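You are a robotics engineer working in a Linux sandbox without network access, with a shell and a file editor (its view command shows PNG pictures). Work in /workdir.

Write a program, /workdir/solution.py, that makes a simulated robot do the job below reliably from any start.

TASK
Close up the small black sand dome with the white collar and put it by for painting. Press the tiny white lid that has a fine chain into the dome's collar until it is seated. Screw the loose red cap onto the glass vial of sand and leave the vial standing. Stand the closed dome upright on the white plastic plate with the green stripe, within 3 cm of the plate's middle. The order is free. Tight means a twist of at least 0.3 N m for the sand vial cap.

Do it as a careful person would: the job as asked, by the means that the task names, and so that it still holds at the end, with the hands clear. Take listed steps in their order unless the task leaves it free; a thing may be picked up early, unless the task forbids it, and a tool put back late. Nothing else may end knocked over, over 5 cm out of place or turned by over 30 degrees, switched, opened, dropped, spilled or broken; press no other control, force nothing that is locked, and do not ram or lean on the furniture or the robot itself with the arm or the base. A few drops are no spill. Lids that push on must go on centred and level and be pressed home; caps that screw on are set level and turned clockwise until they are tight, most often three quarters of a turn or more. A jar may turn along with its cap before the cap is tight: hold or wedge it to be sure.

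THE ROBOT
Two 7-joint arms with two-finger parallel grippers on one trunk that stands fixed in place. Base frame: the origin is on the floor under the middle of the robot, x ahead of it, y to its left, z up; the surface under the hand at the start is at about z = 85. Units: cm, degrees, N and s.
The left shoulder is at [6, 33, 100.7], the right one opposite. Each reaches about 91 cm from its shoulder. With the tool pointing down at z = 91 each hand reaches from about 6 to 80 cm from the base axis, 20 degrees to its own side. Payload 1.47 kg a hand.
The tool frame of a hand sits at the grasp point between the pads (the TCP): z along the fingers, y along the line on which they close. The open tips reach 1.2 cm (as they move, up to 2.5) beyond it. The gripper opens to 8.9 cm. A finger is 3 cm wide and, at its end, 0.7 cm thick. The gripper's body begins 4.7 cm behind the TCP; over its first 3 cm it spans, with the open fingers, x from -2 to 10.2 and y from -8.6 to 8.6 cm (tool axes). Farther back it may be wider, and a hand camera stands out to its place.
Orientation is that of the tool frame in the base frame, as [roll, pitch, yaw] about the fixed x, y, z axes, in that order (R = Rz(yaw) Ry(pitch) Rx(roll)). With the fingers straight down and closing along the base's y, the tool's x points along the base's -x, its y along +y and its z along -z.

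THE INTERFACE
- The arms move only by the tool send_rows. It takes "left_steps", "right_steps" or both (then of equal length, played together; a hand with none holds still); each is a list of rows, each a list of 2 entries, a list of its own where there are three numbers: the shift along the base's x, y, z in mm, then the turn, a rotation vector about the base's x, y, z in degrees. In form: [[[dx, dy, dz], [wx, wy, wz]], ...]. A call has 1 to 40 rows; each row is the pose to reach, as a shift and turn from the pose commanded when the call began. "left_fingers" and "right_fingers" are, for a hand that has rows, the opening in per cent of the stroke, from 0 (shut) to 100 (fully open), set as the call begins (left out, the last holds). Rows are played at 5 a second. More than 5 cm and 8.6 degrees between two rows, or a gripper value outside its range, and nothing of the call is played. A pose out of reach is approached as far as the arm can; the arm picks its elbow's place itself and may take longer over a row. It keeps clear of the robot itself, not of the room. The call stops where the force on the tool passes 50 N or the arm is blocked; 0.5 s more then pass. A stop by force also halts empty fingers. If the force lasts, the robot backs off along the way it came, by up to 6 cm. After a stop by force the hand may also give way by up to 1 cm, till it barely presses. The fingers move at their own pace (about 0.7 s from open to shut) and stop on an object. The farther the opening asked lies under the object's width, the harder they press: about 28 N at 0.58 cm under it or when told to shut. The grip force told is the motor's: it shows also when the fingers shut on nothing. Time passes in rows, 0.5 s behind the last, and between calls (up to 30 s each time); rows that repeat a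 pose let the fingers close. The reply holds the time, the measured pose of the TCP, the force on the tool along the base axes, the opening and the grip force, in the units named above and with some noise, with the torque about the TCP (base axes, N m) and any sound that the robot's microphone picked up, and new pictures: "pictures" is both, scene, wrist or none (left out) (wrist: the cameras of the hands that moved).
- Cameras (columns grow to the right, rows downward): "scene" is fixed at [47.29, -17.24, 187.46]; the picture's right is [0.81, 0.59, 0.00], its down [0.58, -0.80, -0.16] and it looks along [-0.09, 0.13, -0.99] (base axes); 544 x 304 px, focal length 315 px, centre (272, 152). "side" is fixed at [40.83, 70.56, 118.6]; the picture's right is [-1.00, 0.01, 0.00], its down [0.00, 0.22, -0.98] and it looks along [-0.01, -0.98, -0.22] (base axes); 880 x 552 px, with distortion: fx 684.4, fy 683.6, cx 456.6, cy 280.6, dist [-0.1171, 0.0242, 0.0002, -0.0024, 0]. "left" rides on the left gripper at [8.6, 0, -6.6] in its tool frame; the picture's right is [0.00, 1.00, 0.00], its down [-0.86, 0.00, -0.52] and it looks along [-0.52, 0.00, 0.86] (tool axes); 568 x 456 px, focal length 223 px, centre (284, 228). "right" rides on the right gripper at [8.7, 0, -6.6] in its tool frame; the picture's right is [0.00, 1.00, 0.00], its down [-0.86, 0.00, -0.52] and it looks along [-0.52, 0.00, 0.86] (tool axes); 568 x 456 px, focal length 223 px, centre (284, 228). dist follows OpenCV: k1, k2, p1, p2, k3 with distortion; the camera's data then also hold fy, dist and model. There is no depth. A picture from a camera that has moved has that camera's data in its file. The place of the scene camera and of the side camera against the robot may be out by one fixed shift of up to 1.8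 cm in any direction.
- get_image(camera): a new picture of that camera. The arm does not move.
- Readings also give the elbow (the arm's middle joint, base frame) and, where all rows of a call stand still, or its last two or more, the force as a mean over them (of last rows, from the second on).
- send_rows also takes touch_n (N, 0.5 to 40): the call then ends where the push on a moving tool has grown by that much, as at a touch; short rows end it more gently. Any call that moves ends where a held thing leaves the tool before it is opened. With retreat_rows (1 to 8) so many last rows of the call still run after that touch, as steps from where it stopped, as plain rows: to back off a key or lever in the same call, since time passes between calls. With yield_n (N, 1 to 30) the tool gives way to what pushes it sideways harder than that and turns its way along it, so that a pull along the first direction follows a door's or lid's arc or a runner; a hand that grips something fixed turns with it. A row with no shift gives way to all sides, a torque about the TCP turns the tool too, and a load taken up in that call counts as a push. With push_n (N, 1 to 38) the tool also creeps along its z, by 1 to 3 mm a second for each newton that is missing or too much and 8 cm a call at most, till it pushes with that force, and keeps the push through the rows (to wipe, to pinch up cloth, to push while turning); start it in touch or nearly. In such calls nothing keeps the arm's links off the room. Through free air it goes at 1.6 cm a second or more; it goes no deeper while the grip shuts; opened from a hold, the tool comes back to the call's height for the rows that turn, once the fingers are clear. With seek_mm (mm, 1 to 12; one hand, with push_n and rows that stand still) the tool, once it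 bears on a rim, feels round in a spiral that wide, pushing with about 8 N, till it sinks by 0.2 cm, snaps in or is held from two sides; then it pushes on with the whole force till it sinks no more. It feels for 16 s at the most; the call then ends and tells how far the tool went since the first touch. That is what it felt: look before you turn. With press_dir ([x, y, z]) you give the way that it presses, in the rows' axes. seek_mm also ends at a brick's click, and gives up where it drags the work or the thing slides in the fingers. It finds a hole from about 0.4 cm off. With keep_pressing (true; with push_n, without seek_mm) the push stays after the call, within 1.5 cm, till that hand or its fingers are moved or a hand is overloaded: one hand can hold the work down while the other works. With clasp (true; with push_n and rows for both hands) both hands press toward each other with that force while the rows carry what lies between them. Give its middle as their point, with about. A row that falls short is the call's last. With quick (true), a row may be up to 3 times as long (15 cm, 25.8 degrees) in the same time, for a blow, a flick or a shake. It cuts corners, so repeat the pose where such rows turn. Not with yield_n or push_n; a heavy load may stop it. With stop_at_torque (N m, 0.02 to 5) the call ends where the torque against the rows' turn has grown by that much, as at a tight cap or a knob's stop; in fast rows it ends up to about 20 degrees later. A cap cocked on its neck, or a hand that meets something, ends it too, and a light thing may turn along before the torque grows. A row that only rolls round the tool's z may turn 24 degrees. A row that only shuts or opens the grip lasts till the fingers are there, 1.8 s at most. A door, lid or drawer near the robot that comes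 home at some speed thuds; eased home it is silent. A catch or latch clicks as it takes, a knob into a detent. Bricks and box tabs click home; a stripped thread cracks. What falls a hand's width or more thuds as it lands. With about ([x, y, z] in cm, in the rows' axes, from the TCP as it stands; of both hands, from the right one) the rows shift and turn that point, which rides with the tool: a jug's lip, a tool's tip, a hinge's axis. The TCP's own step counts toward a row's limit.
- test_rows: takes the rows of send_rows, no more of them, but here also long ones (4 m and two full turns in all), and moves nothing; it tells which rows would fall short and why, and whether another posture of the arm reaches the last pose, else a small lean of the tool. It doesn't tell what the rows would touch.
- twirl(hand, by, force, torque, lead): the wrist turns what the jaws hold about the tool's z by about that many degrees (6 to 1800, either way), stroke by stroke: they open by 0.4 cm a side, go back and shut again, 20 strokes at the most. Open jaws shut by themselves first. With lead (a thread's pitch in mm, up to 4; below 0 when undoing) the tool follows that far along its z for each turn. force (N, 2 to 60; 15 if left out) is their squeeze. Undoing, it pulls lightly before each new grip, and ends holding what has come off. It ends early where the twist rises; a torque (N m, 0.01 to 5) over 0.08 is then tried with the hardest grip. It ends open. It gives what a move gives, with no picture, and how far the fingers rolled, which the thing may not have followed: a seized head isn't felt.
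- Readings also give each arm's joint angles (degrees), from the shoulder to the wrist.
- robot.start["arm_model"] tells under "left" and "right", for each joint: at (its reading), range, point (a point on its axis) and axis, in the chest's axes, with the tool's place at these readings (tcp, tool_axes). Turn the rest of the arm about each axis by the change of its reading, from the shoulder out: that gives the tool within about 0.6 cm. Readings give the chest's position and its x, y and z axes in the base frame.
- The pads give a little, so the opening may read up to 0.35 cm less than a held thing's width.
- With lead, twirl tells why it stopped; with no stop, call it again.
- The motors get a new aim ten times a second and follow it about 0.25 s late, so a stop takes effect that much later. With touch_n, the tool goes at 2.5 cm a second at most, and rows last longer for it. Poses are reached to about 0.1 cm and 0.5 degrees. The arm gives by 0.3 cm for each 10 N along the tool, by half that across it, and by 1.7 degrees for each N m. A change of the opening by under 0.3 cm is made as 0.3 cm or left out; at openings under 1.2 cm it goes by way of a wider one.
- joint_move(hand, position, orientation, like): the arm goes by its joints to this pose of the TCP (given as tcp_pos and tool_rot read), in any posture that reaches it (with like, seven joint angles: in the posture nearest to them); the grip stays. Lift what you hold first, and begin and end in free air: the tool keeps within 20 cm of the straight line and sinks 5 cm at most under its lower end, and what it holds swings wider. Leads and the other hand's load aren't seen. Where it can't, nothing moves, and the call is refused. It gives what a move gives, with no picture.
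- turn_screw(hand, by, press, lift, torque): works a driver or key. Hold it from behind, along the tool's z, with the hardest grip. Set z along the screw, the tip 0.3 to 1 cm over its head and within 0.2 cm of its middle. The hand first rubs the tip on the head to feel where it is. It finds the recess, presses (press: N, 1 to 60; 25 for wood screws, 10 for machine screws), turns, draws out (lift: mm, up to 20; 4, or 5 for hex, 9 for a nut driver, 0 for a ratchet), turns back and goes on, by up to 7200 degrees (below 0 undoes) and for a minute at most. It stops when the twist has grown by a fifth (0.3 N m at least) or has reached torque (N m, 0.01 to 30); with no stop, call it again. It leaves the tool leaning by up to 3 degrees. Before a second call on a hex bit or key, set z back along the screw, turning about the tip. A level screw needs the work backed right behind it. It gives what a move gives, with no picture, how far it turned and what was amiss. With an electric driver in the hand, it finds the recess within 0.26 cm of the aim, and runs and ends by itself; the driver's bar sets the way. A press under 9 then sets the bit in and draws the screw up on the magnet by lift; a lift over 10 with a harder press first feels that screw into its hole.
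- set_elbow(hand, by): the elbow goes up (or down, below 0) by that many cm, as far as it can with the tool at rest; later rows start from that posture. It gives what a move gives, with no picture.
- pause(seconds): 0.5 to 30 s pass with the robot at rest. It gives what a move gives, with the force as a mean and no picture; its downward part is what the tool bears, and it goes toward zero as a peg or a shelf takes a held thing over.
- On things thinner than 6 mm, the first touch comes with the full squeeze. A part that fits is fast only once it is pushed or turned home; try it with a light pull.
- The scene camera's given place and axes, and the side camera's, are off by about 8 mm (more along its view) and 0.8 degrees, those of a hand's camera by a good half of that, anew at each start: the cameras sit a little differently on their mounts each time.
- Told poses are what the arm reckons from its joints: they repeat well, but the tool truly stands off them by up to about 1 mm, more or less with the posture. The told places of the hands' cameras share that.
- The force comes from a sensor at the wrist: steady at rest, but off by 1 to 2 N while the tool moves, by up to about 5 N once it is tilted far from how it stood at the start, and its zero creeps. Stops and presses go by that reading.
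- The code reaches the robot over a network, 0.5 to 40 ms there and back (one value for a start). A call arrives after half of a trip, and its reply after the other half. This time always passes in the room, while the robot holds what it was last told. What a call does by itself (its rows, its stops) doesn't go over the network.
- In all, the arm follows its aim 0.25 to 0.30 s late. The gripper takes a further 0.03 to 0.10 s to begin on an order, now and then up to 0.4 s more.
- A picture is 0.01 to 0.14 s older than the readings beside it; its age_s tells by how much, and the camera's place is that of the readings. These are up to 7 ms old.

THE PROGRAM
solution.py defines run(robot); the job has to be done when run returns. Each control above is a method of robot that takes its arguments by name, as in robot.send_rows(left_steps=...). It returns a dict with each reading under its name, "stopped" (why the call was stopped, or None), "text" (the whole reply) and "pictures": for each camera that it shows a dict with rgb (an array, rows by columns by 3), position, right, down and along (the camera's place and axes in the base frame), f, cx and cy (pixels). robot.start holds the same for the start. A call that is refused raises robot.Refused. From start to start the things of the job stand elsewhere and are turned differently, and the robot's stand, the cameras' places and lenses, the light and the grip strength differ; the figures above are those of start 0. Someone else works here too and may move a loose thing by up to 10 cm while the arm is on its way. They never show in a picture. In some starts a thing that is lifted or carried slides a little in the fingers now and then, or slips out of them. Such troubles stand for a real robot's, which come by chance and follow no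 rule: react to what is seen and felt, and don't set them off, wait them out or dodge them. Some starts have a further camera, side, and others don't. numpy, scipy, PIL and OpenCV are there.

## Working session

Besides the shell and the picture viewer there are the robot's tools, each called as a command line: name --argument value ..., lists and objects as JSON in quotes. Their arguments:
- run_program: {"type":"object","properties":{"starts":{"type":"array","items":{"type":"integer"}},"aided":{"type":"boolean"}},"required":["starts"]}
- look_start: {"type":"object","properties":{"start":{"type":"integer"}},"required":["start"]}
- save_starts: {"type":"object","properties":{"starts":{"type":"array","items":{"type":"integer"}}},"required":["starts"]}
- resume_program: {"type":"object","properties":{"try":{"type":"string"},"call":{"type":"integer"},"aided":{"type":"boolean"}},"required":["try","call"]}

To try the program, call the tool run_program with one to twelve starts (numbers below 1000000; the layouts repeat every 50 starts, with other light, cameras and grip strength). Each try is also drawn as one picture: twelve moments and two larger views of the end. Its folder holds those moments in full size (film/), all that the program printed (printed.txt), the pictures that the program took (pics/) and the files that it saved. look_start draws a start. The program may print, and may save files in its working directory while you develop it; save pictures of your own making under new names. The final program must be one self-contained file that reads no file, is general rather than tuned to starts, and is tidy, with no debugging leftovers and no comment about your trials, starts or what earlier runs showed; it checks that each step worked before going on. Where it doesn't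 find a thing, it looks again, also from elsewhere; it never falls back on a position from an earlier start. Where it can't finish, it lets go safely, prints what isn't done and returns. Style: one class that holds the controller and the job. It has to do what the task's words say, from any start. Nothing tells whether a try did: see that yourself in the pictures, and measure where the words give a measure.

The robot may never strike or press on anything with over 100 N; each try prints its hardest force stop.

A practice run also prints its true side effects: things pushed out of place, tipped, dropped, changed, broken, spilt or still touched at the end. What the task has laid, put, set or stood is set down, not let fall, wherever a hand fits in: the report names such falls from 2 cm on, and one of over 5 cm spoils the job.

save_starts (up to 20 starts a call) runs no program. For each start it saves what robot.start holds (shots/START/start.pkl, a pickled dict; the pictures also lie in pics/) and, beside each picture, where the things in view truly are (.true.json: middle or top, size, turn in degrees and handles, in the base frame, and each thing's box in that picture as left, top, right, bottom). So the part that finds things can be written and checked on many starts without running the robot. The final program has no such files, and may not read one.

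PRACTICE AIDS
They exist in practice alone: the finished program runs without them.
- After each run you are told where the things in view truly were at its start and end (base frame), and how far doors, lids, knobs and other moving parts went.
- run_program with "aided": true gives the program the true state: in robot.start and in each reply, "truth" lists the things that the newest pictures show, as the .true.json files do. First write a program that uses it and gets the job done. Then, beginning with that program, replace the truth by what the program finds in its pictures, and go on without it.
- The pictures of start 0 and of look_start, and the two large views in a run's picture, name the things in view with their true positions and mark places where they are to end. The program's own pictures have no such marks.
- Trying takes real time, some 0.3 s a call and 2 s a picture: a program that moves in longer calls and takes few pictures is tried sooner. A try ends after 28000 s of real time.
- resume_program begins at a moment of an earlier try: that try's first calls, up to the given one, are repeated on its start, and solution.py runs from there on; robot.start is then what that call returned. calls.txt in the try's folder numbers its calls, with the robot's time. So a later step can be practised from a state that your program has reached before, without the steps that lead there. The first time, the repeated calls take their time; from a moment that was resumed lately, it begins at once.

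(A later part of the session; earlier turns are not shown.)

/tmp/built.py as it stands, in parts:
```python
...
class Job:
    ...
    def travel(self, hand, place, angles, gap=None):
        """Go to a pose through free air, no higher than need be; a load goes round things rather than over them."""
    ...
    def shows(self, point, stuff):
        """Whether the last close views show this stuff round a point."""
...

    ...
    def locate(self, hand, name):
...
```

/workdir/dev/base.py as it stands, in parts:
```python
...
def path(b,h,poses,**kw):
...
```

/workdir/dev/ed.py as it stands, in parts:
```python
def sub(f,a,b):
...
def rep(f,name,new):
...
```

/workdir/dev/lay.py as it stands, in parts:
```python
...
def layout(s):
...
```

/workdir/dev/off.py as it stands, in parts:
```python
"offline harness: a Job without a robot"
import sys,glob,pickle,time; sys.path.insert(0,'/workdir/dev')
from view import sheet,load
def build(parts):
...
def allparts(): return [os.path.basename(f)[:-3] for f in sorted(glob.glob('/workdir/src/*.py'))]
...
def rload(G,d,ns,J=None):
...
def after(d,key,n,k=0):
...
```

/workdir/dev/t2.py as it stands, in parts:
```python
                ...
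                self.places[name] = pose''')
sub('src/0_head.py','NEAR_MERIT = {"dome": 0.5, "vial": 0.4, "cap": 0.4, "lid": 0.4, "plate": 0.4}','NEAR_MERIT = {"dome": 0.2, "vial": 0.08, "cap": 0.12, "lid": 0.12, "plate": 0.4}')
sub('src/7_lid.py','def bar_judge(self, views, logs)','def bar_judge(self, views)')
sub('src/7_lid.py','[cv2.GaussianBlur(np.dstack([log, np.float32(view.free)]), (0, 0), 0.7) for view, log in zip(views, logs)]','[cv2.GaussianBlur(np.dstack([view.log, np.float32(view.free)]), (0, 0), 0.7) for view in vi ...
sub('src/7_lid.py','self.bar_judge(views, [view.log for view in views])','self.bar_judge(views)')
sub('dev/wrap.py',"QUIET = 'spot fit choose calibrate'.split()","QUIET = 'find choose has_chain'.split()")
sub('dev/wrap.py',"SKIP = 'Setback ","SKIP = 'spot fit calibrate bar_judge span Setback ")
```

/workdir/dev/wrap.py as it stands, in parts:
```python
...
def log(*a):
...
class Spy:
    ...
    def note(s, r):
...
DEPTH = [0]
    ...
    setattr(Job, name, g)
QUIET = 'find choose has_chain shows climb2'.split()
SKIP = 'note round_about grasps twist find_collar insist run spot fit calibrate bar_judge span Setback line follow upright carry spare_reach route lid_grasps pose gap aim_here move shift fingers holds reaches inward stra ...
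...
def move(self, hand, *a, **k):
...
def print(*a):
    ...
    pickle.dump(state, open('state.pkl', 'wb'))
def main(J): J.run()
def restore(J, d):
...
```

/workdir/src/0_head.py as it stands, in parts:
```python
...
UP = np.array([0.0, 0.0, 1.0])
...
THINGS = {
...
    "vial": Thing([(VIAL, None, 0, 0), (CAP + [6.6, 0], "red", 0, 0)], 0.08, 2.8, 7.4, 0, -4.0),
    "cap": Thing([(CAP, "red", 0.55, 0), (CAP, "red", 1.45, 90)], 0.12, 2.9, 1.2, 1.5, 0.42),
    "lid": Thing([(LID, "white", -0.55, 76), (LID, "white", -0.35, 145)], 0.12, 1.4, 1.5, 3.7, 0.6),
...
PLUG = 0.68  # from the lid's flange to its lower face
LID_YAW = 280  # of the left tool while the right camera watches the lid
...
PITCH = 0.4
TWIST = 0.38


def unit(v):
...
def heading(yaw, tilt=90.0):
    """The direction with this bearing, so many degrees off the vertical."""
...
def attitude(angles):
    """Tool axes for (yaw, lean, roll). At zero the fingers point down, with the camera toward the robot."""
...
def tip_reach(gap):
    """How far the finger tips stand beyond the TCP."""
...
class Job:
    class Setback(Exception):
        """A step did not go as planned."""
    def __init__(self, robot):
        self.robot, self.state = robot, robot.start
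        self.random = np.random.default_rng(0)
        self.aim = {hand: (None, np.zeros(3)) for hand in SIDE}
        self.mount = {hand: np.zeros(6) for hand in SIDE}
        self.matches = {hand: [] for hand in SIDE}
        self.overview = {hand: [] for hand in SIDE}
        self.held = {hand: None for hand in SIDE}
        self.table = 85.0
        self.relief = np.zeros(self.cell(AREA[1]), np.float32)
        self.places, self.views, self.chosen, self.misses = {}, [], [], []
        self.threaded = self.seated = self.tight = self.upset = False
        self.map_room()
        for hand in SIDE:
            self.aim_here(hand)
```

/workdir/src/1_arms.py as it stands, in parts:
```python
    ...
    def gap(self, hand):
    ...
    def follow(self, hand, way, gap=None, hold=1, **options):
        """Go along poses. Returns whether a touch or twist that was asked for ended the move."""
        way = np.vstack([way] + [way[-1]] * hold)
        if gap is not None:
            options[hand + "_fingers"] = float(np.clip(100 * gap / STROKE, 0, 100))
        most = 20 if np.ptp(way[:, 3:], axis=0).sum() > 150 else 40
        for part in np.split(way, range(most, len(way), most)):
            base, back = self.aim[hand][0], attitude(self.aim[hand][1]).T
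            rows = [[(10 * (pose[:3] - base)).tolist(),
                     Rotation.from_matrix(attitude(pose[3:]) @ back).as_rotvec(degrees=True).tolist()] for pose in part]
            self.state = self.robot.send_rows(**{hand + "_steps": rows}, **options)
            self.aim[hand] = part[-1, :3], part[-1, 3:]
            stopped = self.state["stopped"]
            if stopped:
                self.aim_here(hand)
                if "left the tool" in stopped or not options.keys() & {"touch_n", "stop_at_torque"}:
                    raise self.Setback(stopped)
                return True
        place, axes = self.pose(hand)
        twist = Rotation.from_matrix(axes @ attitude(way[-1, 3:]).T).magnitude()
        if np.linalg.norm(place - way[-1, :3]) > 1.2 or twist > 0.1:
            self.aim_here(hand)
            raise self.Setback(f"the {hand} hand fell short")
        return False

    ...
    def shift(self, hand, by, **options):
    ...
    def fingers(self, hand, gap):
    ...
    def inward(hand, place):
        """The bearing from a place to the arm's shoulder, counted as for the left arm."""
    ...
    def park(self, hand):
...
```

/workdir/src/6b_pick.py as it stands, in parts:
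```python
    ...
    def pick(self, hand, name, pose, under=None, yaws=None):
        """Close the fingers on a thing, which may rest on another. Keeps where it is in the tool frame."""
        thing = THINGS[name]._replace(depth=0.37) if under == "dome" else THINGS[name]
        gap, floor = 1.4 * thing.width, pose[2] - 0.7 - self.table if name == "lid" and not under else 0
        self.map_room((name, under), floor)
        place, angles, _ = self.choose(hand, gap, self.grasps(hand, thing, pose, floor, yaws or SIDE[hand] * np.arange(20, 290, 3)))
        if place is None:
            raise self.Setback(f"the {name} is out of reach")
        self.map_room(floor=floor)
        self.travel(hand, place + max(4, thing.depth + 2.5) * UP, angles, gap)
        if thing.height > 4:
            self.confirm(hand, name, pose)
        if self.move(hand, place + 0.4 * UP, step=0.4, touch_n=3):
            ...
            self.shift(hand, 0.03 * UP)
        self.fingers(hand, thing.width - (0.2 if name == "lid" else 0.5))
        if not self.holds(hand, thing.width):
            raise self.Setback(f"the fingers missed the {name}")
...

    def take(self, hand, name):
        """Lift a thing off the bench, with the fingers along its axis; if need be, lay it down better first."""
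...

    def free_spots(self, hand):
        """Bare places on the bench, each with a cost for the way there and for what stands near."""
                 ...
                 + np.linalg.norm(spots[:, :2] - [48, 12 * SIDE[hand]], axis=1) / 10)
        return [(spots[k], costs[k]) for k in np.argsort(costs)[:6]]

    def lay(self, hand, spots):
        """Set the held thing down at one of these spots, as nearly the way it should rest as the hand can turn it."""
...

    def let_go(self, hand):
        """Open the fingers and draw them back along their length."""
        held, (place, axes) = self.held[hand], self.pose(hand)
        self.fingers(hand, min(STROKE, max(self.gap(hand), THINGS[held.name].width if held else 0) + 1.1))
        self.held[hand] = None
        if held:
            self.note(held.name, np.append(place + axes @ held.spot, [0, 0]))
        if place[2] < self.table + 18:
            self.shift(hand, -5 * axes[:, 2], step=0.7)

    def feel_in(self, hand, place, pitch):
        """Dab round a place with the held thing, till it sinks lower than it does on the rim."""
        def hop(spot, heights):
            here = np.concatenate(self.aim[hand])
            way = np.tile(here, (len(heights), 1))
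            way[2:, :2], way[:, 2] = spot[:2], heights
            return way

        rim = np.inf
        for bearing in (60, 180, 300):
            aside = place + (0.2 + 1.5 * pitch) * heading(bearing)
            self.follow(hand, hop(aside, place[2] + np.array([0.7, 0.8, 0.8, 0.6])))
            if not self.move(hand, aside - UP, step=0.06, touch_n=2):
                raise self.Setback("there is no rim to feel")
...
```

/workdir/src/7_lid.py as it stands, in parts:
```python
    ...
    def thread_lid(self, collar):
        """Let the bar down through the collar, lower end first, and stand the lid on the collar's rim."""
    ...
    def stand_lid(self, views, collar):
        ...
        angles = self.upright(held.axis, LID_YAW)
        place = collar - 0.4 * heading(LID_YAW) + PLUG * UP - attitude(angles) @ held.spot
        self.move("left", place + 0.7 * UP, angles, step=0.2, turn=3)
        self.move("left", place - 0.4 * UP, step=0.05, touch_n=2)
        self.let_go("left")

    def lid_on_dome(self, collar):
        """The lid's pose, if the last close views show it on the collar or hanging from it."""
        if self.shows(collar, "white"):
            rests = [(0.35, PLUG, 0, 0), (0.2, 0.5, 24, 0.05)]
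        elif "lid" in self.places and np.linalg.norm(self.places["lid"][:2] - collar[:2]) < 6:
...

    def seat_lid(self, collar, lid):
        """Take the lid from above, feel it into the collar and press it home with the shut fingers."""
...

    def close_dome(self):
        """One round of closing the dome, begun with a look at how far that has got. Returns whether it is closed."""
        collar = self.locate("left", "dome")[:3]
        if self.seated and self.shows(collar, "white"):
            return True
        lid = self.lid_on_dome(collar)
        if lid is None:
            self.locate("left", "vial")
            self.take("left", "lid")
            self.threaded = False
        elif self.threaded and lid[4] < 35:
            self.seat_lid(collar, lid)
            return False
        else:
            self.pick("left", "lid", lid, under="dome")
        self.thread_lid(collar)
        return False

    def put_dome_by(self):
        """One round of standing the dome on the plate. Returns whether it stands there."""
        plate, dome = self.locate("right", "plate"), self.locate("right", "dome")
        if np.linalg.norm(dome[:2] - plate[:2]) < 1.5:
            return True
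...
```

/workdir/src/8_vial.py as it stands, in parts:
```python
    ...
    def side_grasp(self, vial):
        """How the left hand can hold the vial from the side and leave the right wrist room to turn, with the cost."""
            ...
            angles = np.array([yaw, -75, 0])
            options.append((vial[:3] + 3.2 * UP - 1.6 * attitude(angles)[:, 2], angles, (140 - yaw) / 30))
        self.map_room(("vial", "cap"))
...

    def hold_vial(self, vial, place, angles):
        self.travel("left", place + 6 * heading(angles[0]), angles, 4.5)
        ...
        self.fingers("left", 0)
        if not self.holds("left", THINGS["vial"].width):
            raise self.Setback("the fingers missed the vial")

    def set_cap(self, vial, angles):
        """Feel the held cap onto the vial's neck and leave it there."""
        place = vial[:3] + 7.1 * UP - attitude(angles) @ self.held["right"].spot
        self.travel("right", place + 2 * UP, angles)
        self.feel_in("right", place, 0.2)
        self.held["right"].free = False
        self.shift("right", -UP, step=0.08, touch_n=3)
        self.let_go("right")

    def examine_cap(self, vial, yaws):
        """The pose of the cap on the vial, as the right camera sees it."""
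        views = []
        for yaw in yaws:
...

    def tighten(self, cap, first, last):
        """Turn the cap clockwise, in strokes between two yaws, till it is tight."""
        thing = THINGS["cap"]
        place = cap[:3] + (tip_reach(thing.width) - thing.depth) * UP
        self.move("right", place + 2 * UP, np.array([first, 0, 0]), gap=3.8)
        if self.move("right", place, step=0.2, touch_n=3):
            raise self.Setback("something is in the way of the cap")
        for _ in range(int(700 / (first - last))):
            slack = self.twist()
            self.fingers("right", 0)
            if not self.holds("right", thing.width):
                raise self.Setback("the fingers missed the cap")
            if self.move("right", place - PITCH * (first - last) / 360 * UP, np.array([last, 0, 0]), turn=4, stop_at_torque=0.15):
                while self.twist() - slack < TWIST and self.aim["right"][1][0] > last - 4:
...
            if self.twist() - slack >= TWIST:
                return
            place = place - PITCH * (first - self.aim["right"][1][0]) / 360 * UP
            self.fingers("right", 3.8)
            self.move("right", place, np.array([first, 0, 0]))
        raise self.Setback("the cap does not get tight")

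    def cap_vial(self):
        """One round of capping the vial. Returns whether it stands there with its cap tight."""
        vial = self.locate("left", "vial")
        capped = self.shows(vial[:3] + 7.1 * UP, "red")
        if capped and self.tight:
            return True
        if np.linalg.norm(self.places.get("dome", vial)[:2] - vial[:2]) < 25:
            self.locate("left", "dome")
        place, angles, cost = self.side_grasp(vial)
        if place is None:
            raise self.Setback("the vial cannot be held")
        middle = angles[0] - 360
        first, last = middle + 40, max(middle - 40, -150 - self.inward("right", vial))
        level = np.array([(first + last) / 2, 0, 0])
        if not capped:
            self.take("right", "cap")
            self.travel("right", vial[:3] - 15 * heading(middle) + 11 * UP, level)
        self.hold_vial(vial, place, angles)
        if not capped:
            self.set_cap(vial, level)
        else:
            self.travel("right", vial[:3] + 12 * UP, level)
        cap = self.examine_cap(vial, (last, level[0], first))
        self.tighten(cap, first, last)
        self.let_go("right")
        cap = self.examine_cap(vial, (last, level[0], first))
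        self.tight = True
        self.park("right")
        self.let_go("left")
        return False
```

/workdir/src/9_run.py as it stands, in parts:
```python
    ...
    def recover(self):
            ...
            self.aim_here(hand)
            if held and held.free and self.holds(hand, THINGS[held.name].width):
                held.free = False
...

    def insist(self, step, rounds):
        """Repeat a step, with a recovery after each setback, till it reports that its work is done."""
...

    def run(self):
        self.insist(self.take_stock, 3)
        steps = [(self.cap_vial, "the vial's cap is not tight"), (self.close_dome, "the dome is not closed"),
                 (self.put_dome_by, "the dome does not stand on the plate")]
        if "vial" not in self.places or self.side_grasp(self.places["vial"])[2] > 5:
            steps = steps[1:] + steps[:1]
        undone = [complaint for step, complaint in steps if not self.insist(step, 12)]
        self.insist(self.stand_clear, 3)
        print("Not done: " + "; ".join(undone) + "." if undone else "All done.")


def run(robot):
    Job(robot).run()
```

```bash
cd /workdir; cat runs/041_start17/log.txt | sed 's/  */ /g' | grep -v "^!\|^left_" | cut -c1-200
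```

```text
>feel_in(left,[44.5 7.09 92.28],0.10) #0 t=490
 mv l #1 [44.64, 7.44, 92.89] [146. 0. 0.] F [1.0, 0.3, -0.2] Tz 0.01 g 1.4 17.6 
 mv l #2 [44.71, 7.42, 92.29] [146. 0. -0.] F [0.7, 0.3, 0.3] Tz 0.01 g 1.4 18.0 stop 
 mv l #3 [44.11, 7.05, 92.84] [146. 0. -0.] F [0.5, 0.5, 0.0] Tz 0.02 g 1.4 17.9 
 mv l #4 [44.15, 7.05, 92.59] [146. 0. -0.] F [1.0, 0.2, 0.5] Tz 0.02 g 1.4 17.9 stop 
 mv l #5 [44.64, 6.88, 92.85] [146. 0. -0.] F [0.6, 0.1, 0.1] Tz 0.01 g 1.4 17.7 
 mv l #6 [44.66, 6.86, 92.61] [146. 0. -0.] F [0.9, 0.5, 0.7] Tz 0.02 g 1.4 17.9 stop 
 mv l #7 [44.55, 7.09, 92.29] [146. 0. -0.] F [0.0, 0.8, 3.9] Tz 0.01 g 1.4 17.9 
 mv l #8 [44.46, 7.12, 92.3] [146. 0. -0.] F [0.2, 0.7, 4.1] Tz 0.02 g 1.4 18.5 
 mv l #9 [44.59, 6.95, 92.28] [146. 0. -0.] F [0.1, 0.9, 3.8] Tz 0.02 g 1.4 18.3 
 mv l #10 [44.39, 7.04, 92.3] [146. 0. -0.] F [0.1, 0.9, 4.1] Tz 0.02 g 1.4 17.9 
 mv l #11 [44.47, 6.95, 92.29] [146. 0. -0.] F [0.0, 0.8, 4.2] Tz 0.02 g 1.4 17.6 
 mv l #12 [44.58, 7.14, 92.29] [146. 0. -0.] F [0.2, 0.7, 2.9] Tz 0.02 g 1.4 18.3 
 mv l #13 [44.57, 7.03, 92.14] [146. 0. -0.] F [1.0, -0.1, -0.2] Tz 0.02 g 1.4 17.6 
[44.59 7.02 91.94] F[ 0.96 0.06 -0.22] g1.4
look l v15 [ 44.6 7.1 92. 145.7 0.3 -0.2] [dome [44.6, 7.1, 87.2] tilt=0] [lid [44.6, 7.0, 89.5] tilt=0]
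>let_go(left) #15 t=524
look l v18 [ 44.6 7.1 97. 145.7 0.3 -0.2] [dome [44.6, 7.1, 87.2] tilt=0] [lid [44.6, 7.0, 89.3] tilt=0]
 HEARD snap
mv l #20 [44.49, 7.04, 92.45] [146. 0. -0.] F [0.8, -0.2, 0.7] Tz 0.02 g 0.0 18.0 stop 
0.3 [44.58 7.06 92.43] F[-0.37 -0.65 4.9 ] g0.0 [179.6, -0.3, -34.0]
mv l #22 [44.66, 7.03, 92.41] [146. 0. 0.] F [-0.5, 1.1, 9.7] Tz 0.02 g 0.0 18.1 
0.6 [44.66 7.03 92.41] F[-0.61 1.11 9.72] g0.0 [179.7, -0.5, -33.9]
mv l #23 [44.71, 7.0, 92.4] [146. 0. 0.] F [-0.9, 1.6, 14.2] Tz 0.01 g 0.0 17.9 
0.9 [44.71 7. 92.4 ] F[-1.16 1.47 14.07] g0.0 [179.7, -0.7, -33.9]
mv l #24 [44.81, 6.95, 92.4] [146. 0. 0.] F [-1.2, 1.7, 18.2] Tz 0.02 g 0.0 17.8 
1.2 [44.81 6.95 92.4 ] F[-1.25 1.91 18.09] g0.0 [179.7, -0.9, -33.9]
mv l #25 [44.81, 6.92, 92.39] [146. -1. 0.] F [-1.4, 1.9, 21.3] Tz 0.01 g 0.0 17.8 [ 36 2 -2 123 0 55 0] [ 44.5 7.1 91. 146. 0. 0. ] clock: 542.3
1.5 [44.81 6.92 92.39] F[-1.46 1.92 21.05] g0.0 [179.7, -1.1, -33.9]
mv l #26 [45.01, 6.77, 92.35] [146. -1. -0.] F [-3.5, 3.6, 45.6] Tz 0.01 g 0.0 18.1 [ 36 2 -2 122 0 54 -1] [ 44.5 7.1 90.6 146. 0. 0. ] clock: 547.0
left
1.8 [45.01 6.77 92.35] F[-3.52 3.63 45.64] g0.0 [-179.9, -1.4, -34.4]
 STOP 27 stopped in row 4 (left hand): the force on the tool passed its limit at 51 N (the readings are from after the stop); the commanded pose is now the mea
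mv l #27 [45.25, 6.72, 92.47] [146. -2. 0.] F [0.0, 0.7, 3.7] Tz 0.01 g 0.0 17.5 stop [ 36 2 -2 122 0 54 -1] [ 44.5 7.1 90.4 146. 0. 0. ] clock: 548.3
2.1 [45.25 6.72 92.47] F[0. 0.7 3.7] g0.0 [180.0, -1.6, -34.4]
look l v29 [ 44.5 7.1 93.4 146. 0. 0. ] [dome [44.9, 6.9, 87.2] tilt=0] [lid [44.9, 6.8, 89.2] tilt=0]
mv l #30 [44.44, 7.09, 92.47] [146. -0. 0.] F [0.5, 0.4, 0.0] Tz 0.01 g 0.0 18.0 stop 
mv l #32 [44.91, 6.97, 92.45] [146. -1. 0.] F [0.8, -0.1, 1.0] Tz 0.01 g 0.0 17.5 stop 
clock: 559.1 left_tcp_pos: [44.91, 6.97, 92.45] left_tool_rot: [180.0, -1.0, -33.8] left_contact_force: [0.8, -0.1, 1.0] left_ft_torque: [0.0, 0.1, 0.01] left_finger_gap: 0.0 left_finger_force: 17.5 l
look l v34 [ 44.5 7.1 93.4 146. 0. 0. ] [dome [45.0, 6.8, 87.2] tilt=0] [lid [45.0, 6.7, 89.2] tilt=0]
```

```bash
cd /workdir; cat > /tmp/e.py <<'EOF'
import sys; sys.path.insert(0,'/workdir/dev')
from ed import *
f='src/6b_pick.py'
rep(f,'feel_in','''
    def feel_in(self, hand, place, pitch):
        """Dab round a place where the held thing rests on a rim, till it sinks in."""
        offsets = [pitch * (a * heading(0) + b * heading(60)) for a, b in itertools.product(range(-3, 4), repeat=2)]
        for offset in sorted(offsets, key=np.linalg.norm)[:37]:
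            way = np.tile(np.concatenate(self.aim[hand]), (10, 1))
            way[2:, :2] = (place + offset)[:2]
            way[:, 2] = place[2] + np.array([0.4, 0.6, 0.6, 0.5, 0.3, 0.15, 0.05, -0.05, -0.13, -0.2])
            self.follow(hand, way, hold=2)
            if self.pose(hand)[0][2] < place[2] - 0.11:
                return
        raise self.Setback("the opening was not found")
''')
sub(f,'def free_spots(self, hand):','def free_spots(self, hand, count=6):')
sub(f,'np.argsort(costs)[:6]','np.argsort(costs)[:count]')
rep(f,'let_go','''
    def let_go(self, hand):
        """Open the fingers and draw them back along their length."""
        held, (place, axes) = self.held[hand], self.pose(hand)
        if held or place[2] < self.table + 18:
            self.held[hand] = None
            if held:
                self.note(held.name, np.append(place + axes @ held.spot, [0, 0]))
            self.fingers(hand, max(self.gap(hand), THINGS[held.name].width if held else 0) + 1.1)
            self.shift(hand, -5 * axes[:, 2], step=0.7)
''')
f='src/1_arms.py'
rep(f,'holds','''
    def holds(self, hand, name):
        return self.state[hand + "_finger_force"] > 4 and -0.3 < self.gap(hand) - THINGS[name].width < 0.2
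''')
sub(f,'''            stopped = self.state["stopped"]
''','''            stopped, self.sound = self.state["stopped"], self.state.get("heard") or self.sound
''')
sub('src/6b_pick.py','self.holds(hand, thing.width)','self.holds(hand, name)')
sub('src/9_run.py','self.holds(hand, THINGS[held.name].width)','self.holds(hand, held.name)')
sub('src/0_head.py','''        self.threaded = self.seated = self.tight = self.upset = False
''','''        self.threaded = self.pressed = self.seated = self.tight = self.upset = False
        self.sound, self.sides = "", itertools.cycle((100, 340, 220))
''')
f='src/7_lid.py'
sub(f,'collar - 0.4 * heading(LID_YAW)','collar + 0.4 * heading(next(self.sides))')
sub(f,'''        self.move("left", place - 0.4 * UP, step=0.05, touch_n=2)
''','''        self.move("left", place - 0.4 * UP, step=0.05, touch_n=2)
        self.pressed = False
''')
sub(f,'rests = [(0.35, PLUG, 0, 0), (0.2, 0.5, 24, 0.05)]','rests = [(0.35, PLUG, 0, 0), (0, 0.15, 0, 0), (0.2, 0.5, 24, 0.05)]')
rep(f,'seat_lid','''
    def centre_lid(self, collar, lid):
        """Take the lid from above where it stands on the rim, and feel it into the collar."""
        self.pick("left", "lid", lid, under="dome")
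        self.feel_in("left", self.pose("left")[0] + (collar - lid[:3]) * [1, 1, 0], 0.1)
        self.shift("left", -0.13 * UP)
        self.let_go("left")

    def press_lid(self, collar):
        """Press the lid with the shut fingers till it snaps in, and feel how high it then stands."""
        above, angles = collar + 4.1 * UP, np.array([self.inward("left", collar), 0, 0])
        self.travel("left", above + UP, angles, 0)
        for force in (12, 20, 30):
            self.move("left", above, angles, step=0.4, hold=3)
            self.move("left", collar, step=0.1, touch_n=force)
            self.shift("left", 0.7 * UP)
            if "snap" in self.sound:
                break
        self.move("left", above, angles, step=0.4)
        self.move("left", collar + 2 * UP, step=0.08, touch_n=2)
        self.pressed, self.seated = True, 2.8 < self.pose("left")[0][2] - collar[2] < 3.3
        self.shift("left", 4 * UP, step=0.8)
''')
rep(f,'close_dome','''
    def close_dome(self):
        """One round of closing the dome, begun with a look at how far that has got. Returns whether it is closed."""
        collar = self.locate("left", "dome")[:3]
        if self.seated and self.shows(collar, "white"):
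            return True
        lid = self.lid_on_dome(collar)
        if lid is None:
            self.locate("left", "vial")
            self.take("left", "lid")
            self.threaded = False
            self.thread_lid(collar)
        elif self.threaded and not self.pressed and np.linalg.norm(lid[:2] - collar[:2]) < 0.2 and lid[2] < collar[2] + 0.55:
            self.press_lid(collar)
        elif self.threaded and lid[4] == 0 and lid[2] > collar[2] + 0.5:
            self.centre_lid(collar, lid)
            self.press_lid(collar)
        else:
            self.pick("left", "lid", lid, under="dome")
            self.thread_lid(collar)
        return False
''')
f='src/8_vial.py'
sub(f,'vial[:3] + 3.2 * UP','vial[:3] + 3.6 * UP')
sub(f,'self.holds("left", THINGS["vial"].width)','self.holds("left", "vial")')
sub(f,'''    def hold_vial(''','''    def make_way(self):
        """Move the dome, or failing that the vial, to a place that lets the left hand get at the vial."""
        plate = self.locate("right", "plate")
        for name, spots in (("dome", [(plate, -20)]), ("vial", [])):
            pose, good = self.locate("right", name), []
            for spot, cost in spots + self.free_spots("right", 30):
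                self.places[name] = spot
                hindrance = self.side_grasp(self.places["vial"])[2]
                if hindrance < HINDRANCE:
                    good.append((spot, cost + hindrance))
            self.places[name] = pose
            if good:
                self.pick("right", name, pose)
                self.shift("right", 1.5 * UP, step=0.4)
                return self.lay("right", good)
        raise self.Setback("there is no room to hold the vial")

    def hold_vial(''')
rep(f,'set_cap','''
    def set_cap(self, vial, angles):
        """Feel for the vial's rim with the held cap, then for its neck, and leave the cap on the thread."""
        place = vial[:3] + 7.15 * UP - attitude(angles) @ self.held["right"].spot
        self.travel("right", place + 2 * UP + 0.6 * attitude(angles)[:, 1], angles)
        if not self.shift("right", -3 * UP, step=0.08, touch_n=2):
            raise self.Setback("the cap did not meet the vial")
        self.feel_in("right", np.append(place[:2], self.pose("right")[0][2]), 0.2)
        self.held["right"].free = False
        self.shift("right", -UP, step=0.08, touch_n=3)
        self.let_go("right")
''')
rep(f,'twist','')
rep(f,'tighten','''
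    def tighten(self, cap, first, last):
        """Turn the cap clockwise in strokes between two yaws, and in small steps once it is snug, till it is tight."""
        thing, snug = THINGS["cap"], False
        place = cap[:3] + (tip_reach(thing.width) - thing.depth) * UP
        self.move("right", place + 2 * UP, np.array([first, 0, 0]), gap=3.8)
        if self.move("right", place, step=0.2, touch_n=3):
            raise self.Setback("something is in the way of the cap")
        for _ in range(int(480 / (first - last)) + 1):
            slack = self.state["right_ft_torque"][2]
            self.fingers("right", 0)
            if not self.holds("right", "cap"):
                raise self.Setback("the fingers missed the cap")
            if not snug:
                end = place - PITCH * (first - last) / 360 * UP
                snug = self.move("right", end, np.array([last, 0, 0]), turn=4, stop_at_torque=0.15)
            if snug:
                for step in range(int((self.aim["right"][1][0] - last + 3) / 1.4)):
                    self.move("right", angles=self.aim["right"][1] - [1.4, 0, 0], hold=2)
                    twist = self.state["right_ft_torque"][2] - slack
                    if twist >= TWIST:
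                        return
                    if step > 4 and twist < 0.12:
                        snug = False
                        break
            place = place - PITCH * (first - self.aim["right"][1][0]) / 360 * UP
            self.fingers("right", 3.8)
            self.move("right", place, np.array([first, 0, 0]))
        raise self.Setback("the cap does not get tight")
''')
rep(f,'cap_vial','''
    def cap_vial(self):
        """One round of capping the vial. Returns whether it stands there with its cap tight."""
        vial = self.locate("left", "vial")
        capped = self.shows(vial[:3] + 7.1 * UP, "red")
        if capped and self.tight:
            return True
        place, angles, hindrance = self.side_grasp(vial)
        if hindrance > HINDRANCE:
            self.make_way()
            return False
        middle = angles[0] - 360
        first, last = middle + 40, max(middle - 40, -150 - self.inward("right", vial))
        level = np.array([(first + last) / 2, 0, 0])
        if not capped:
            self.take("right", "cap")
        self.travel("right", vial[:3] - 15 * heading(middle) + 11 * UP, level)
        self.hold_vial(vial, place, angles)
        if not capped:
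            self.set_cap(vial, level)
        cap = self.examine_cap(vial, (last, level[0], first))
        if abs(cap[4]) > 9 or cap[2] > self.table + 7.0:
            self.pick("right", "cap", cap, under="vial", yaws=[level[0]])
            raise self.Setback("the cap does not sit on the thread")
        self.tighten(cap, first, last)
        self.let_go("right")
        self.tight = self.examine_cap(vial, (last, level[0], first))[2] < self.table + 6.7
        self.park("right")
        self.let_go("left")
        return False
''')
sub('src/0_head.py','TWIST = 0.38\n','TWIST = 0.38\nHINDRANCE = 10\n')
rep('src/9_run.py','run','''
    def run(self):
        self.insist(self.take_stock, 3)
        steps = [(self.close_dome, "the dome is not closed"), (self.cap_vial, "the vial's cap is not tight"),
                 (self.put_dome_by, "the dome does not stand on the plate")]
        undone = [complaint for step, complaint in steps if not self.insist(step, 10)]
        self.insist(self.stand_clear, 3)
        print("Not done: " + "; ".join(undone) + "." if undone else "All done.")


def run(robot):
    Job(robot).run()
''')
sub('dev/wrap.py',"QUIET = 'find choose has_chain shows climb2'","QUIET = 'find choose has_chain shows'")
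sub('dev/wrap.py',"def main(J): J.run()","""_holds = Job.holds
def holds(self, hand, name):
    r = _holds(self, hand, name); log('  ' * DEPTH[0] + 'holds', name, r, self.gap(hand), self.state[hand + '_finger_force']); return r
Job.holds = holds
def main(J): J.run()""")
EOF
python /tmp/e.py; tail -15 src/9_run.py; cd dev; cat > t.py <<'EOF'
from off import *
from lay import layout
G=build(allparts())
for d in ('039_start3','039_start17'):
    L=open(f'/workdir/runs/{d}/log.txt').read(); n=after(d,'>examine_cap',1)
    J,V=rload(G,d,n); print(V[0].S['left_finger_gap'],V[0].S['left_finger_force'],J.table,[l.strip()[:70] for l in L.split('\n') if '<examine_cap' in l])
base=J.relief.copy(); c0=np.array([56,-23.])
for s in range(30):
    t=layout(s); sh=((t['sand vial cap'][:2]-c0)/.2).round().astype(int)
    J.relief=base.copy(); J.relief[:175]=0; J.relief=np.roll(J.relief,tuple(sh),(0,1)); J.misses=[]
    J.places={'vial':np.r_[t['sand vial'][:2],85],'dome':t['sand dome'],'cap':t['sand vial cap']}
    a=J.side_grasp(J.places['vial']); J.places['dome']=t['styrene plate']; b=J.side_grasp(J.places['vial']); del J.places['dome']; c=J.side_grasp(J.places['vial'])
    print(s,*[f'{x[2]:.0f}@{x[1][0]:.0f}' if x[0] is not None else 'none' for x in (a,b,c)],end=' | ')
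EOF
python t.py
```

```text
            self.park(hand)
        return True

    def run(self):
        self.insist(self.take_stock, 3)
        steps = [(self.close_dome, "the dome is not closed"), (self.cap_vial, "the vial's cap is not tight"),
                 (self.put_dome_by, "the dome does not stand on the plate")]
        undone = [complaint for step, complaint in steps if not self.insist(step, 10)]
        self.insist(self.stand_clear, 3)
        print("Not done: " + "; ".join(undone) + "." if undone else "All done.")


def run(robot):
    Job(robot).run()

2.74 27.7 84.96572845183982 ['<examine_cap = [38.39  4.31 91.6  30.46 -1.55] (0.4s)', '<examine_cap = [38.32  4.35 91.3  37.84 -2.3 ] (0.3s)']
2.72 23.8 85.09207966768675 ['<examine_cap = [ 58.07   7.1   91.59 -15.23   2.64] (0.4s)', '<examine_cap = [58.06  7.02 91.34 57.49 -1.93] (0.3s)']
0 3@63 2@93 2@93 | 1 1@106 2@88 1@106 | 2 2@93 1@111 1@111 | 3 1@111 1@111 1@111 | 4 1@97 3@46 1@97 | 5 125@107 1@107 1@107 | 6 1@112 2@70 1@112 | 7 1@120 1@120 1@120 | 8 1@115 1@115 1@115 | 9 1@102 1@105 1@105 | 10 2@73 1@109 1@109 | 11 2@78 1@108 1@108 | 12 3@66 1@114 1@114 | 13 40@48 1@96 1@96 | 14 2@76 84@73 2@91 | 15 1@104 1@119 1@119 | 16 0@128 0@128 0@128 | 17 0@127 0@127 0@127 | 18 1@101 1@101 1@101 | 19 0@132 0@132 0@132 | 20 2@89 1@98 1@98 | 21 2@87 1@105 1@105 | 22 157@79 2@85 1@97 | 23 1@102 1@102 1@102 | 24 2@93 2@93 2@93 | 25 0@128 0@128 0@128 | 26 2@94 2@94 2@94 | 27 0@128 0@128 0@128 | 28 1@98 2@80 1@98 | 29 1@102 1@102 1@102 | 
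```

```bash
cd /workdir; wc -l src/*.py; cat dev/mk.sh; cat src/0_head.py src/1_arms.py
```

```text
  106 src/0_head.py
   99 src/1_arms.py
  108 src/2_eyes.py
   53 src/3_relief.py
   99 src/3b_room.py
   79 src/4_find.py
   52 src/5_fit.py
  112 src/6_locate.py
  106 src/6b_pick.py
  207 src/7_lid.py
  124 src/8_vial.py
   49 src/9_run.py
 1194 total
#!/bin/bash
# mk.sh [experiment file]  -> solution.py with dev wrapper ; mk.sh final -> clean
cd /workdir
if [ "$1" = final ]; then cat src/*.py > solution.py; else cat src/*.py dev/wrap.py $1 > solution.py; fi
python -m py_compile solution.py && python -m pyflakes solution.py 2>/dev/null | head; wc -l solution.py
"""Close the sand dome, cap the sand vial and stand the dome on the plate."""
import itertools
from collections import namedtuple
from types import SimpleNamespace

import cv2
import numpy as np
from scipy import ndimage
from scipy.optimize import least_squares
from scipy.spatial.transform import Rotation

UP = np.array([0.0, 0.0, 1.0])
SIDE = {"left": 1, "right": -1}
OTHER = {"left": "right", "right": "left"}
STROKE = 8.89
CELL, RISE = 0.2, 0.4
AREA = (np.array([20.0, -54.0]), np.array([90.0, 58.0]))
# Where the left hand looks over the bench from, as x, y, yaw and lean; the right hand mirrors it.
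SURVEY = [(46, 24, 10, 0), (62, 26, 70, -25), (60, 10, 30, 10), (52, 16, 150, -10), (44, 2, 100, -25)]

# Turned shapes as (height along the axis, radius), in cm.
LID = np.array([(-0.66, 0.56), (0.0, 0.74), (0.25, 0.61), (0.39, 0.32)])
COLLAR = np.array([(0.0, 0.95)])
CAP = np.array([(-0.55, 1.45), (0.5, 1.45)])
VIAL = np.array([(0.1, 1.38), (5.0, 1.38), (6.6, 1.15)])
PLATE = np.array([12.0, 8.4])

# lies: the ways a thing may rest, as the shape to fit, its stuff, the height of its origin and its tilt;
# merit: the least fit that is believed; hang: how far it reaches below its origin when carried;
# depth: how far the finger tips go past its origin.
Thing = namedtuple("Thing", "lies merit width height hang depth")
THINGS = {
    "dome": Thing([(COLLAR, "white", 4.35, 0), (COLLAR, "white", 4.75, 0)], 0.12, 4.3, 4.9, 4.35, 3.3),
    "vial": Thing([(VIAL, None, 0, 0), (CAP + [6.6, 0], "red", 0, 0)], 0.08, 2.8, 7.4, 0, -4.0),
    "cap": Thing([(CAP, "red", 0.55, 0), (CAP, "red", 1.45, 90)], 0.12, 2.9, 1.2, 1.5, 0.42),
    "lid": Thing([(LID, "white", -0.55, 76), (LID, "white", -0.35, 145)], 0.12, 1.4, 1.5, 3.7, 0.6),
    "plate": Thing([], 0.3, 0, 0, 0, 0)}
# The height and the yaws of the tool for a close look, where more than a plain one is needed.
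SCANS = {"dome": (9.5, (40, 120, 200, 280)), "lid": (12, (40, 105, 170, 235))}
CHAIN = 3.2  # from the lid's flange to the middle of the bar at the chain's end
PLUG = 0.68  # from the lid's flange to its lower face
LID_YAW = 280  # of the left tool while the right camera watches the lid
# Two ways for the bar through the collar: along the bar in half lengths, height, and cm a row.
THREADING = [[(-0.95, 1, 0.3), (-0.95, 0.1, 0.15), (0.65, 0.1, 0.06), (0, -0.5, 0.08), (0, -1.6, 0.15)],
             [(-0.75, 1, 0.3), (-0.75, 0.22, 0.15), (0.5, 0.22, 0.05), (0, -0.5, 0.08), (0, -1.6, 0.15)]]
PITCH = 0.4
TWIST = 0.38
HINDRANCE = 10


def unit(v):
    return np.asarray(v, float) / np.linalg.norm(v, axis=-1, keepdims=True)


def heading(yaw, tilt=90.0):
    """The direction with this bearing, so many degrees off the vertical."""
    yaw, tilt = np.radians(np.broadcast_arrays(yaw, tilt))
    return np.stack([np.cos(yaw) * np.sin(tilt), np.sin(yaw) * np.sin(tilt), np.cos(tilt)], axis=-1)


def attitude(angles):
    """Tool axes for (yaw, lean, roll). At zero the fingers point down, with the camera toward the robot."""
    yaw, lean, roll = angles
    return Rotation.from_euler("ZYX", [yaw, -lean, roll], degrees=True).as_matrix() * [-1, 1, -1]


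def tip_reach(gap):
    """How far the finger tips stand beyond the TCP."""
    return np.sqrt(5.5 ** 2 - ((gap - 1.8) / 2) ** 2) - 3


def gripper_boxes(gap):
    """The gripper as boxes (x, y and z ranges) in the tool frame."""
    inner, tip = gap / 2, tip_reach(gap)
    finger = [(-1.5, 1.5, inner, inner + 0.7, tip - 3.8, tip),
              (-0.8, 0.8, inner + 0.7, inner + 1.35, tip - 4.5, tip - 1),
              (-1.4, 1.4, inner + 0.3, inner + 1.8, tip - 6.5, tip - 3.8)]
    finger += [(-0.7, 0.7, inner + 1.5 + 0.9 * k, inner + 2.4 + 0.9 * k, tip - 6.3 - 0.5 * k, tip - 4.9 - 0.5 * k)
               for k in range(4)]
    mirrored = [(x0, x1, -y1, -y0, z0, z1) for x0, x1, y0, y1, z0, z1 in finger]
    body = [(-2.3, 2.3, -5.1, 5.1, -8, -4.6), (-3.7, 3.7, -5, 5, -17, -8),
            (-5.6, -3.3, -1.7, 1.7, -12, -8.3), (7.4, 11, -1.3, 1.3, -10, -5.8), (-4.8, 4.8, -4.8, 4.8, -29, -17)]
    return np.array(finger + mirrored + body).reshape(-1, 3, 2)


class Job:
    class Setback(Exception):
        """A step did not go as planned."""

    def __init__(self, robot):
        self.robot, self.state = robot, robot.start
        self.random = np.random.default_rng(0)
        self.aim = {hand: (None, np.zeros(3)) for hand in SIDE}
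        self.mount = {hand: np.zeros(6) for hand in SIDE}
        self.matches = {hand: [] for hand in SIDE}
        self.overview = {hand: [] for hand in SIDE}
        self.held = {hand: None for hand in SIDE}
        self.table = 85.0
        self.relief = np.zeros(self.cell(AREA[1]), np.float32)
        self.places, self.views, self.chosen, self.misses = {}, [], [], []
        self.threaded = self.pressed = self.seated = self.tight = self.upset = False
        self.sound, self.sides = "", itertools.cycle((100, 340, 220))
        self.map_room()
        for hand in SIDE:
            self.aim_here(hand)

    # ---- the arms ----

    def pose(self, hand):
        return (np.array(self.state[hand + "_tcp_pos"], float),
                Rotation.from_euler("xyz", self.state[hand + "_tool_rot"], degrees=True).as_matrix())

    def gap(self, hand):
        return self.state[hand + "_finger_gap"]

    def aim_here(self, hand):
        place, axes = self.pose(hand)
        angles = Rotation.from_matrix(axes * [-1, 1, -1]).as_euler("ZYX", degrees=True) * [1, -1, 1]
        angles[0] += 360 * np.round((self.aim[hand][1][0] - angles[0]) / 360)
        self.aim[hand] = place, angles

    @staticmethod
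    def line(start, goal, step=4.0, turn=8.0):
        """Poses (place and angles in one) that lead straight from start to goal."""
        count = int(max(np.linalg.norm(goal[:3] - start[:3]) / step, np.linalg.norm(goal[3:] - start[3:]) / turn)) + 1
        return np.linspace(start, goal, count + 1)[1:]

    def follow(self, hand, way, gap=None, hold=1, **options):
        """Go along poses. Returns whether a touch or twist that was asked for ended the move."""
        way = np.vstack([way] + [way[-1]] * hold)
        if gap is not None:
            options[hand + "_fingers"] = float(np.clip(100 * gap / STROKE, 0, 100))
        most = 20 if np.ptp(way[:, 3:], axis=0).sum() > 150 else 40
        for part in np.split(way, range(most, len(way), most)):
            base, back = self.aim[hand][0], attitude(self.aim[hand][1]).T
            rows = [[(10 * (pose[:3] - base)).tolist(),
                     Rotation.from_matrix(attitude(pose[3:]) @ back).as_rotvec(degrees=True).tolist()] for pose in part]
            self.state = self.robot.send_rows(**{hand + "_steps": rows}, **options)
            self.aim[hand] = part[-1, :3], part[-1, 3:]
            stopped, self.sound = self.state["stopped"], self.state.get("heard") or self.sound
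            if stopped:
                self.aim_here(hand)
                if "left the tool" in stopped or not options.keys() & {"touch_n", "stop_at_torque"}:
                    raise self.Setback(stopped)
                return True
        place, axes = self.pose(hand)
        twist = Rotation.from_matrix(axes @ attitude(way[-1, 3:]).T).magnitude()
        if np.linalg.norm(place - way[-1, :3]) > 1.2 or twist > 0.1:
            self.aim_here(hand)
            raise self.Setback(f"the {hand} hand fell short")
        return False

    def move(self, hand, place=None, angles=None, step=4.0, turn=8.0, **options):
        start = np.concatenate(self.aim[hand])
        goal = np.concatenate([start[:3] if place is None else place, start[3:] if angles is None else angles])
        return self.follow(hand, self.line(start, goal, step, turn), **options)

    def shift(self, hand, by, **options):
        return self.move(hand, self.aim[hand][0] + by, **options)

    def fingers(self, hand, gap):
        self.move(hand, gap=gap, hold=4)

    def holds(self, hand, name):
        return self.state[hand + "_finger_force"] > 4 and -0.3 < self.gap(hand) - THINGS[name].width < 0.2

    @staticmethod
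    def span(hand, place, angles):
        """The way from the shoulder to the wrist."""
        return place - 24.7 * attitude(angles)[:, 2] - [6, 33 * SIDE[hand], 100.7]

    def spare_reach(self, hand, place, angles):
        span, along = self.span(hand, place, angles), attitude(angles)[:, 2]
        return 62.5 - np.hypot(np.linalg.norm(np.cross(span, along)) - 7.6, span @ along)

    def reaches(self, hand, place, angles):
        return (self.spare_reach(hand, place, angles) > 0 and np.linalg.norm(self.span(hand, place, angles)) > 24
                and 20 <= angles[0] * SIDE[hand] <= 290)

    @staticmethod
    def inward(hand, place):
        """The bearing from a place to the arm's shoulder, counted as for the left arm."""
        return np.degrees(np.arctan2(33 - SIDE[hand] * place[1], 6 - place[0])) % 360

    def straighten(self, hand):
        """Bring the elbow back over the line from the shoulder to the hand, so that no joint nears its end."""
        if abs(self.state[hand + "_joint angles"][2]) < 25:
            return
        place, angles = self.aim[hand]
        inward = self.inward(hand, place)
        like = [180 - inward, 10, 0, 100, 0, 90, np.clip(SIDE[hand] * angles[0] - inward, -170, 170)]
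        try:
            self.state = self.robot.joint_move(
                hand=hand, position=place.tolist(), like=[float(angle) for angle in like],
                orientation=Rotation.from_matrix(attitude(angles)).as_euler("xyz", degrees=True).tolist())
        except self.robot.Refused:
            pass

    def park(self, hand):
        place = np.array([32, 40 * SIDE[hand], self.table + 28])
        if np.linalg.norm(self.aim[hand][0] - place) > 1:
            self.travel(hand, place, np.array([90.0 * SIDE[hand], 0, 0]))
            self.straighten(hand)
```

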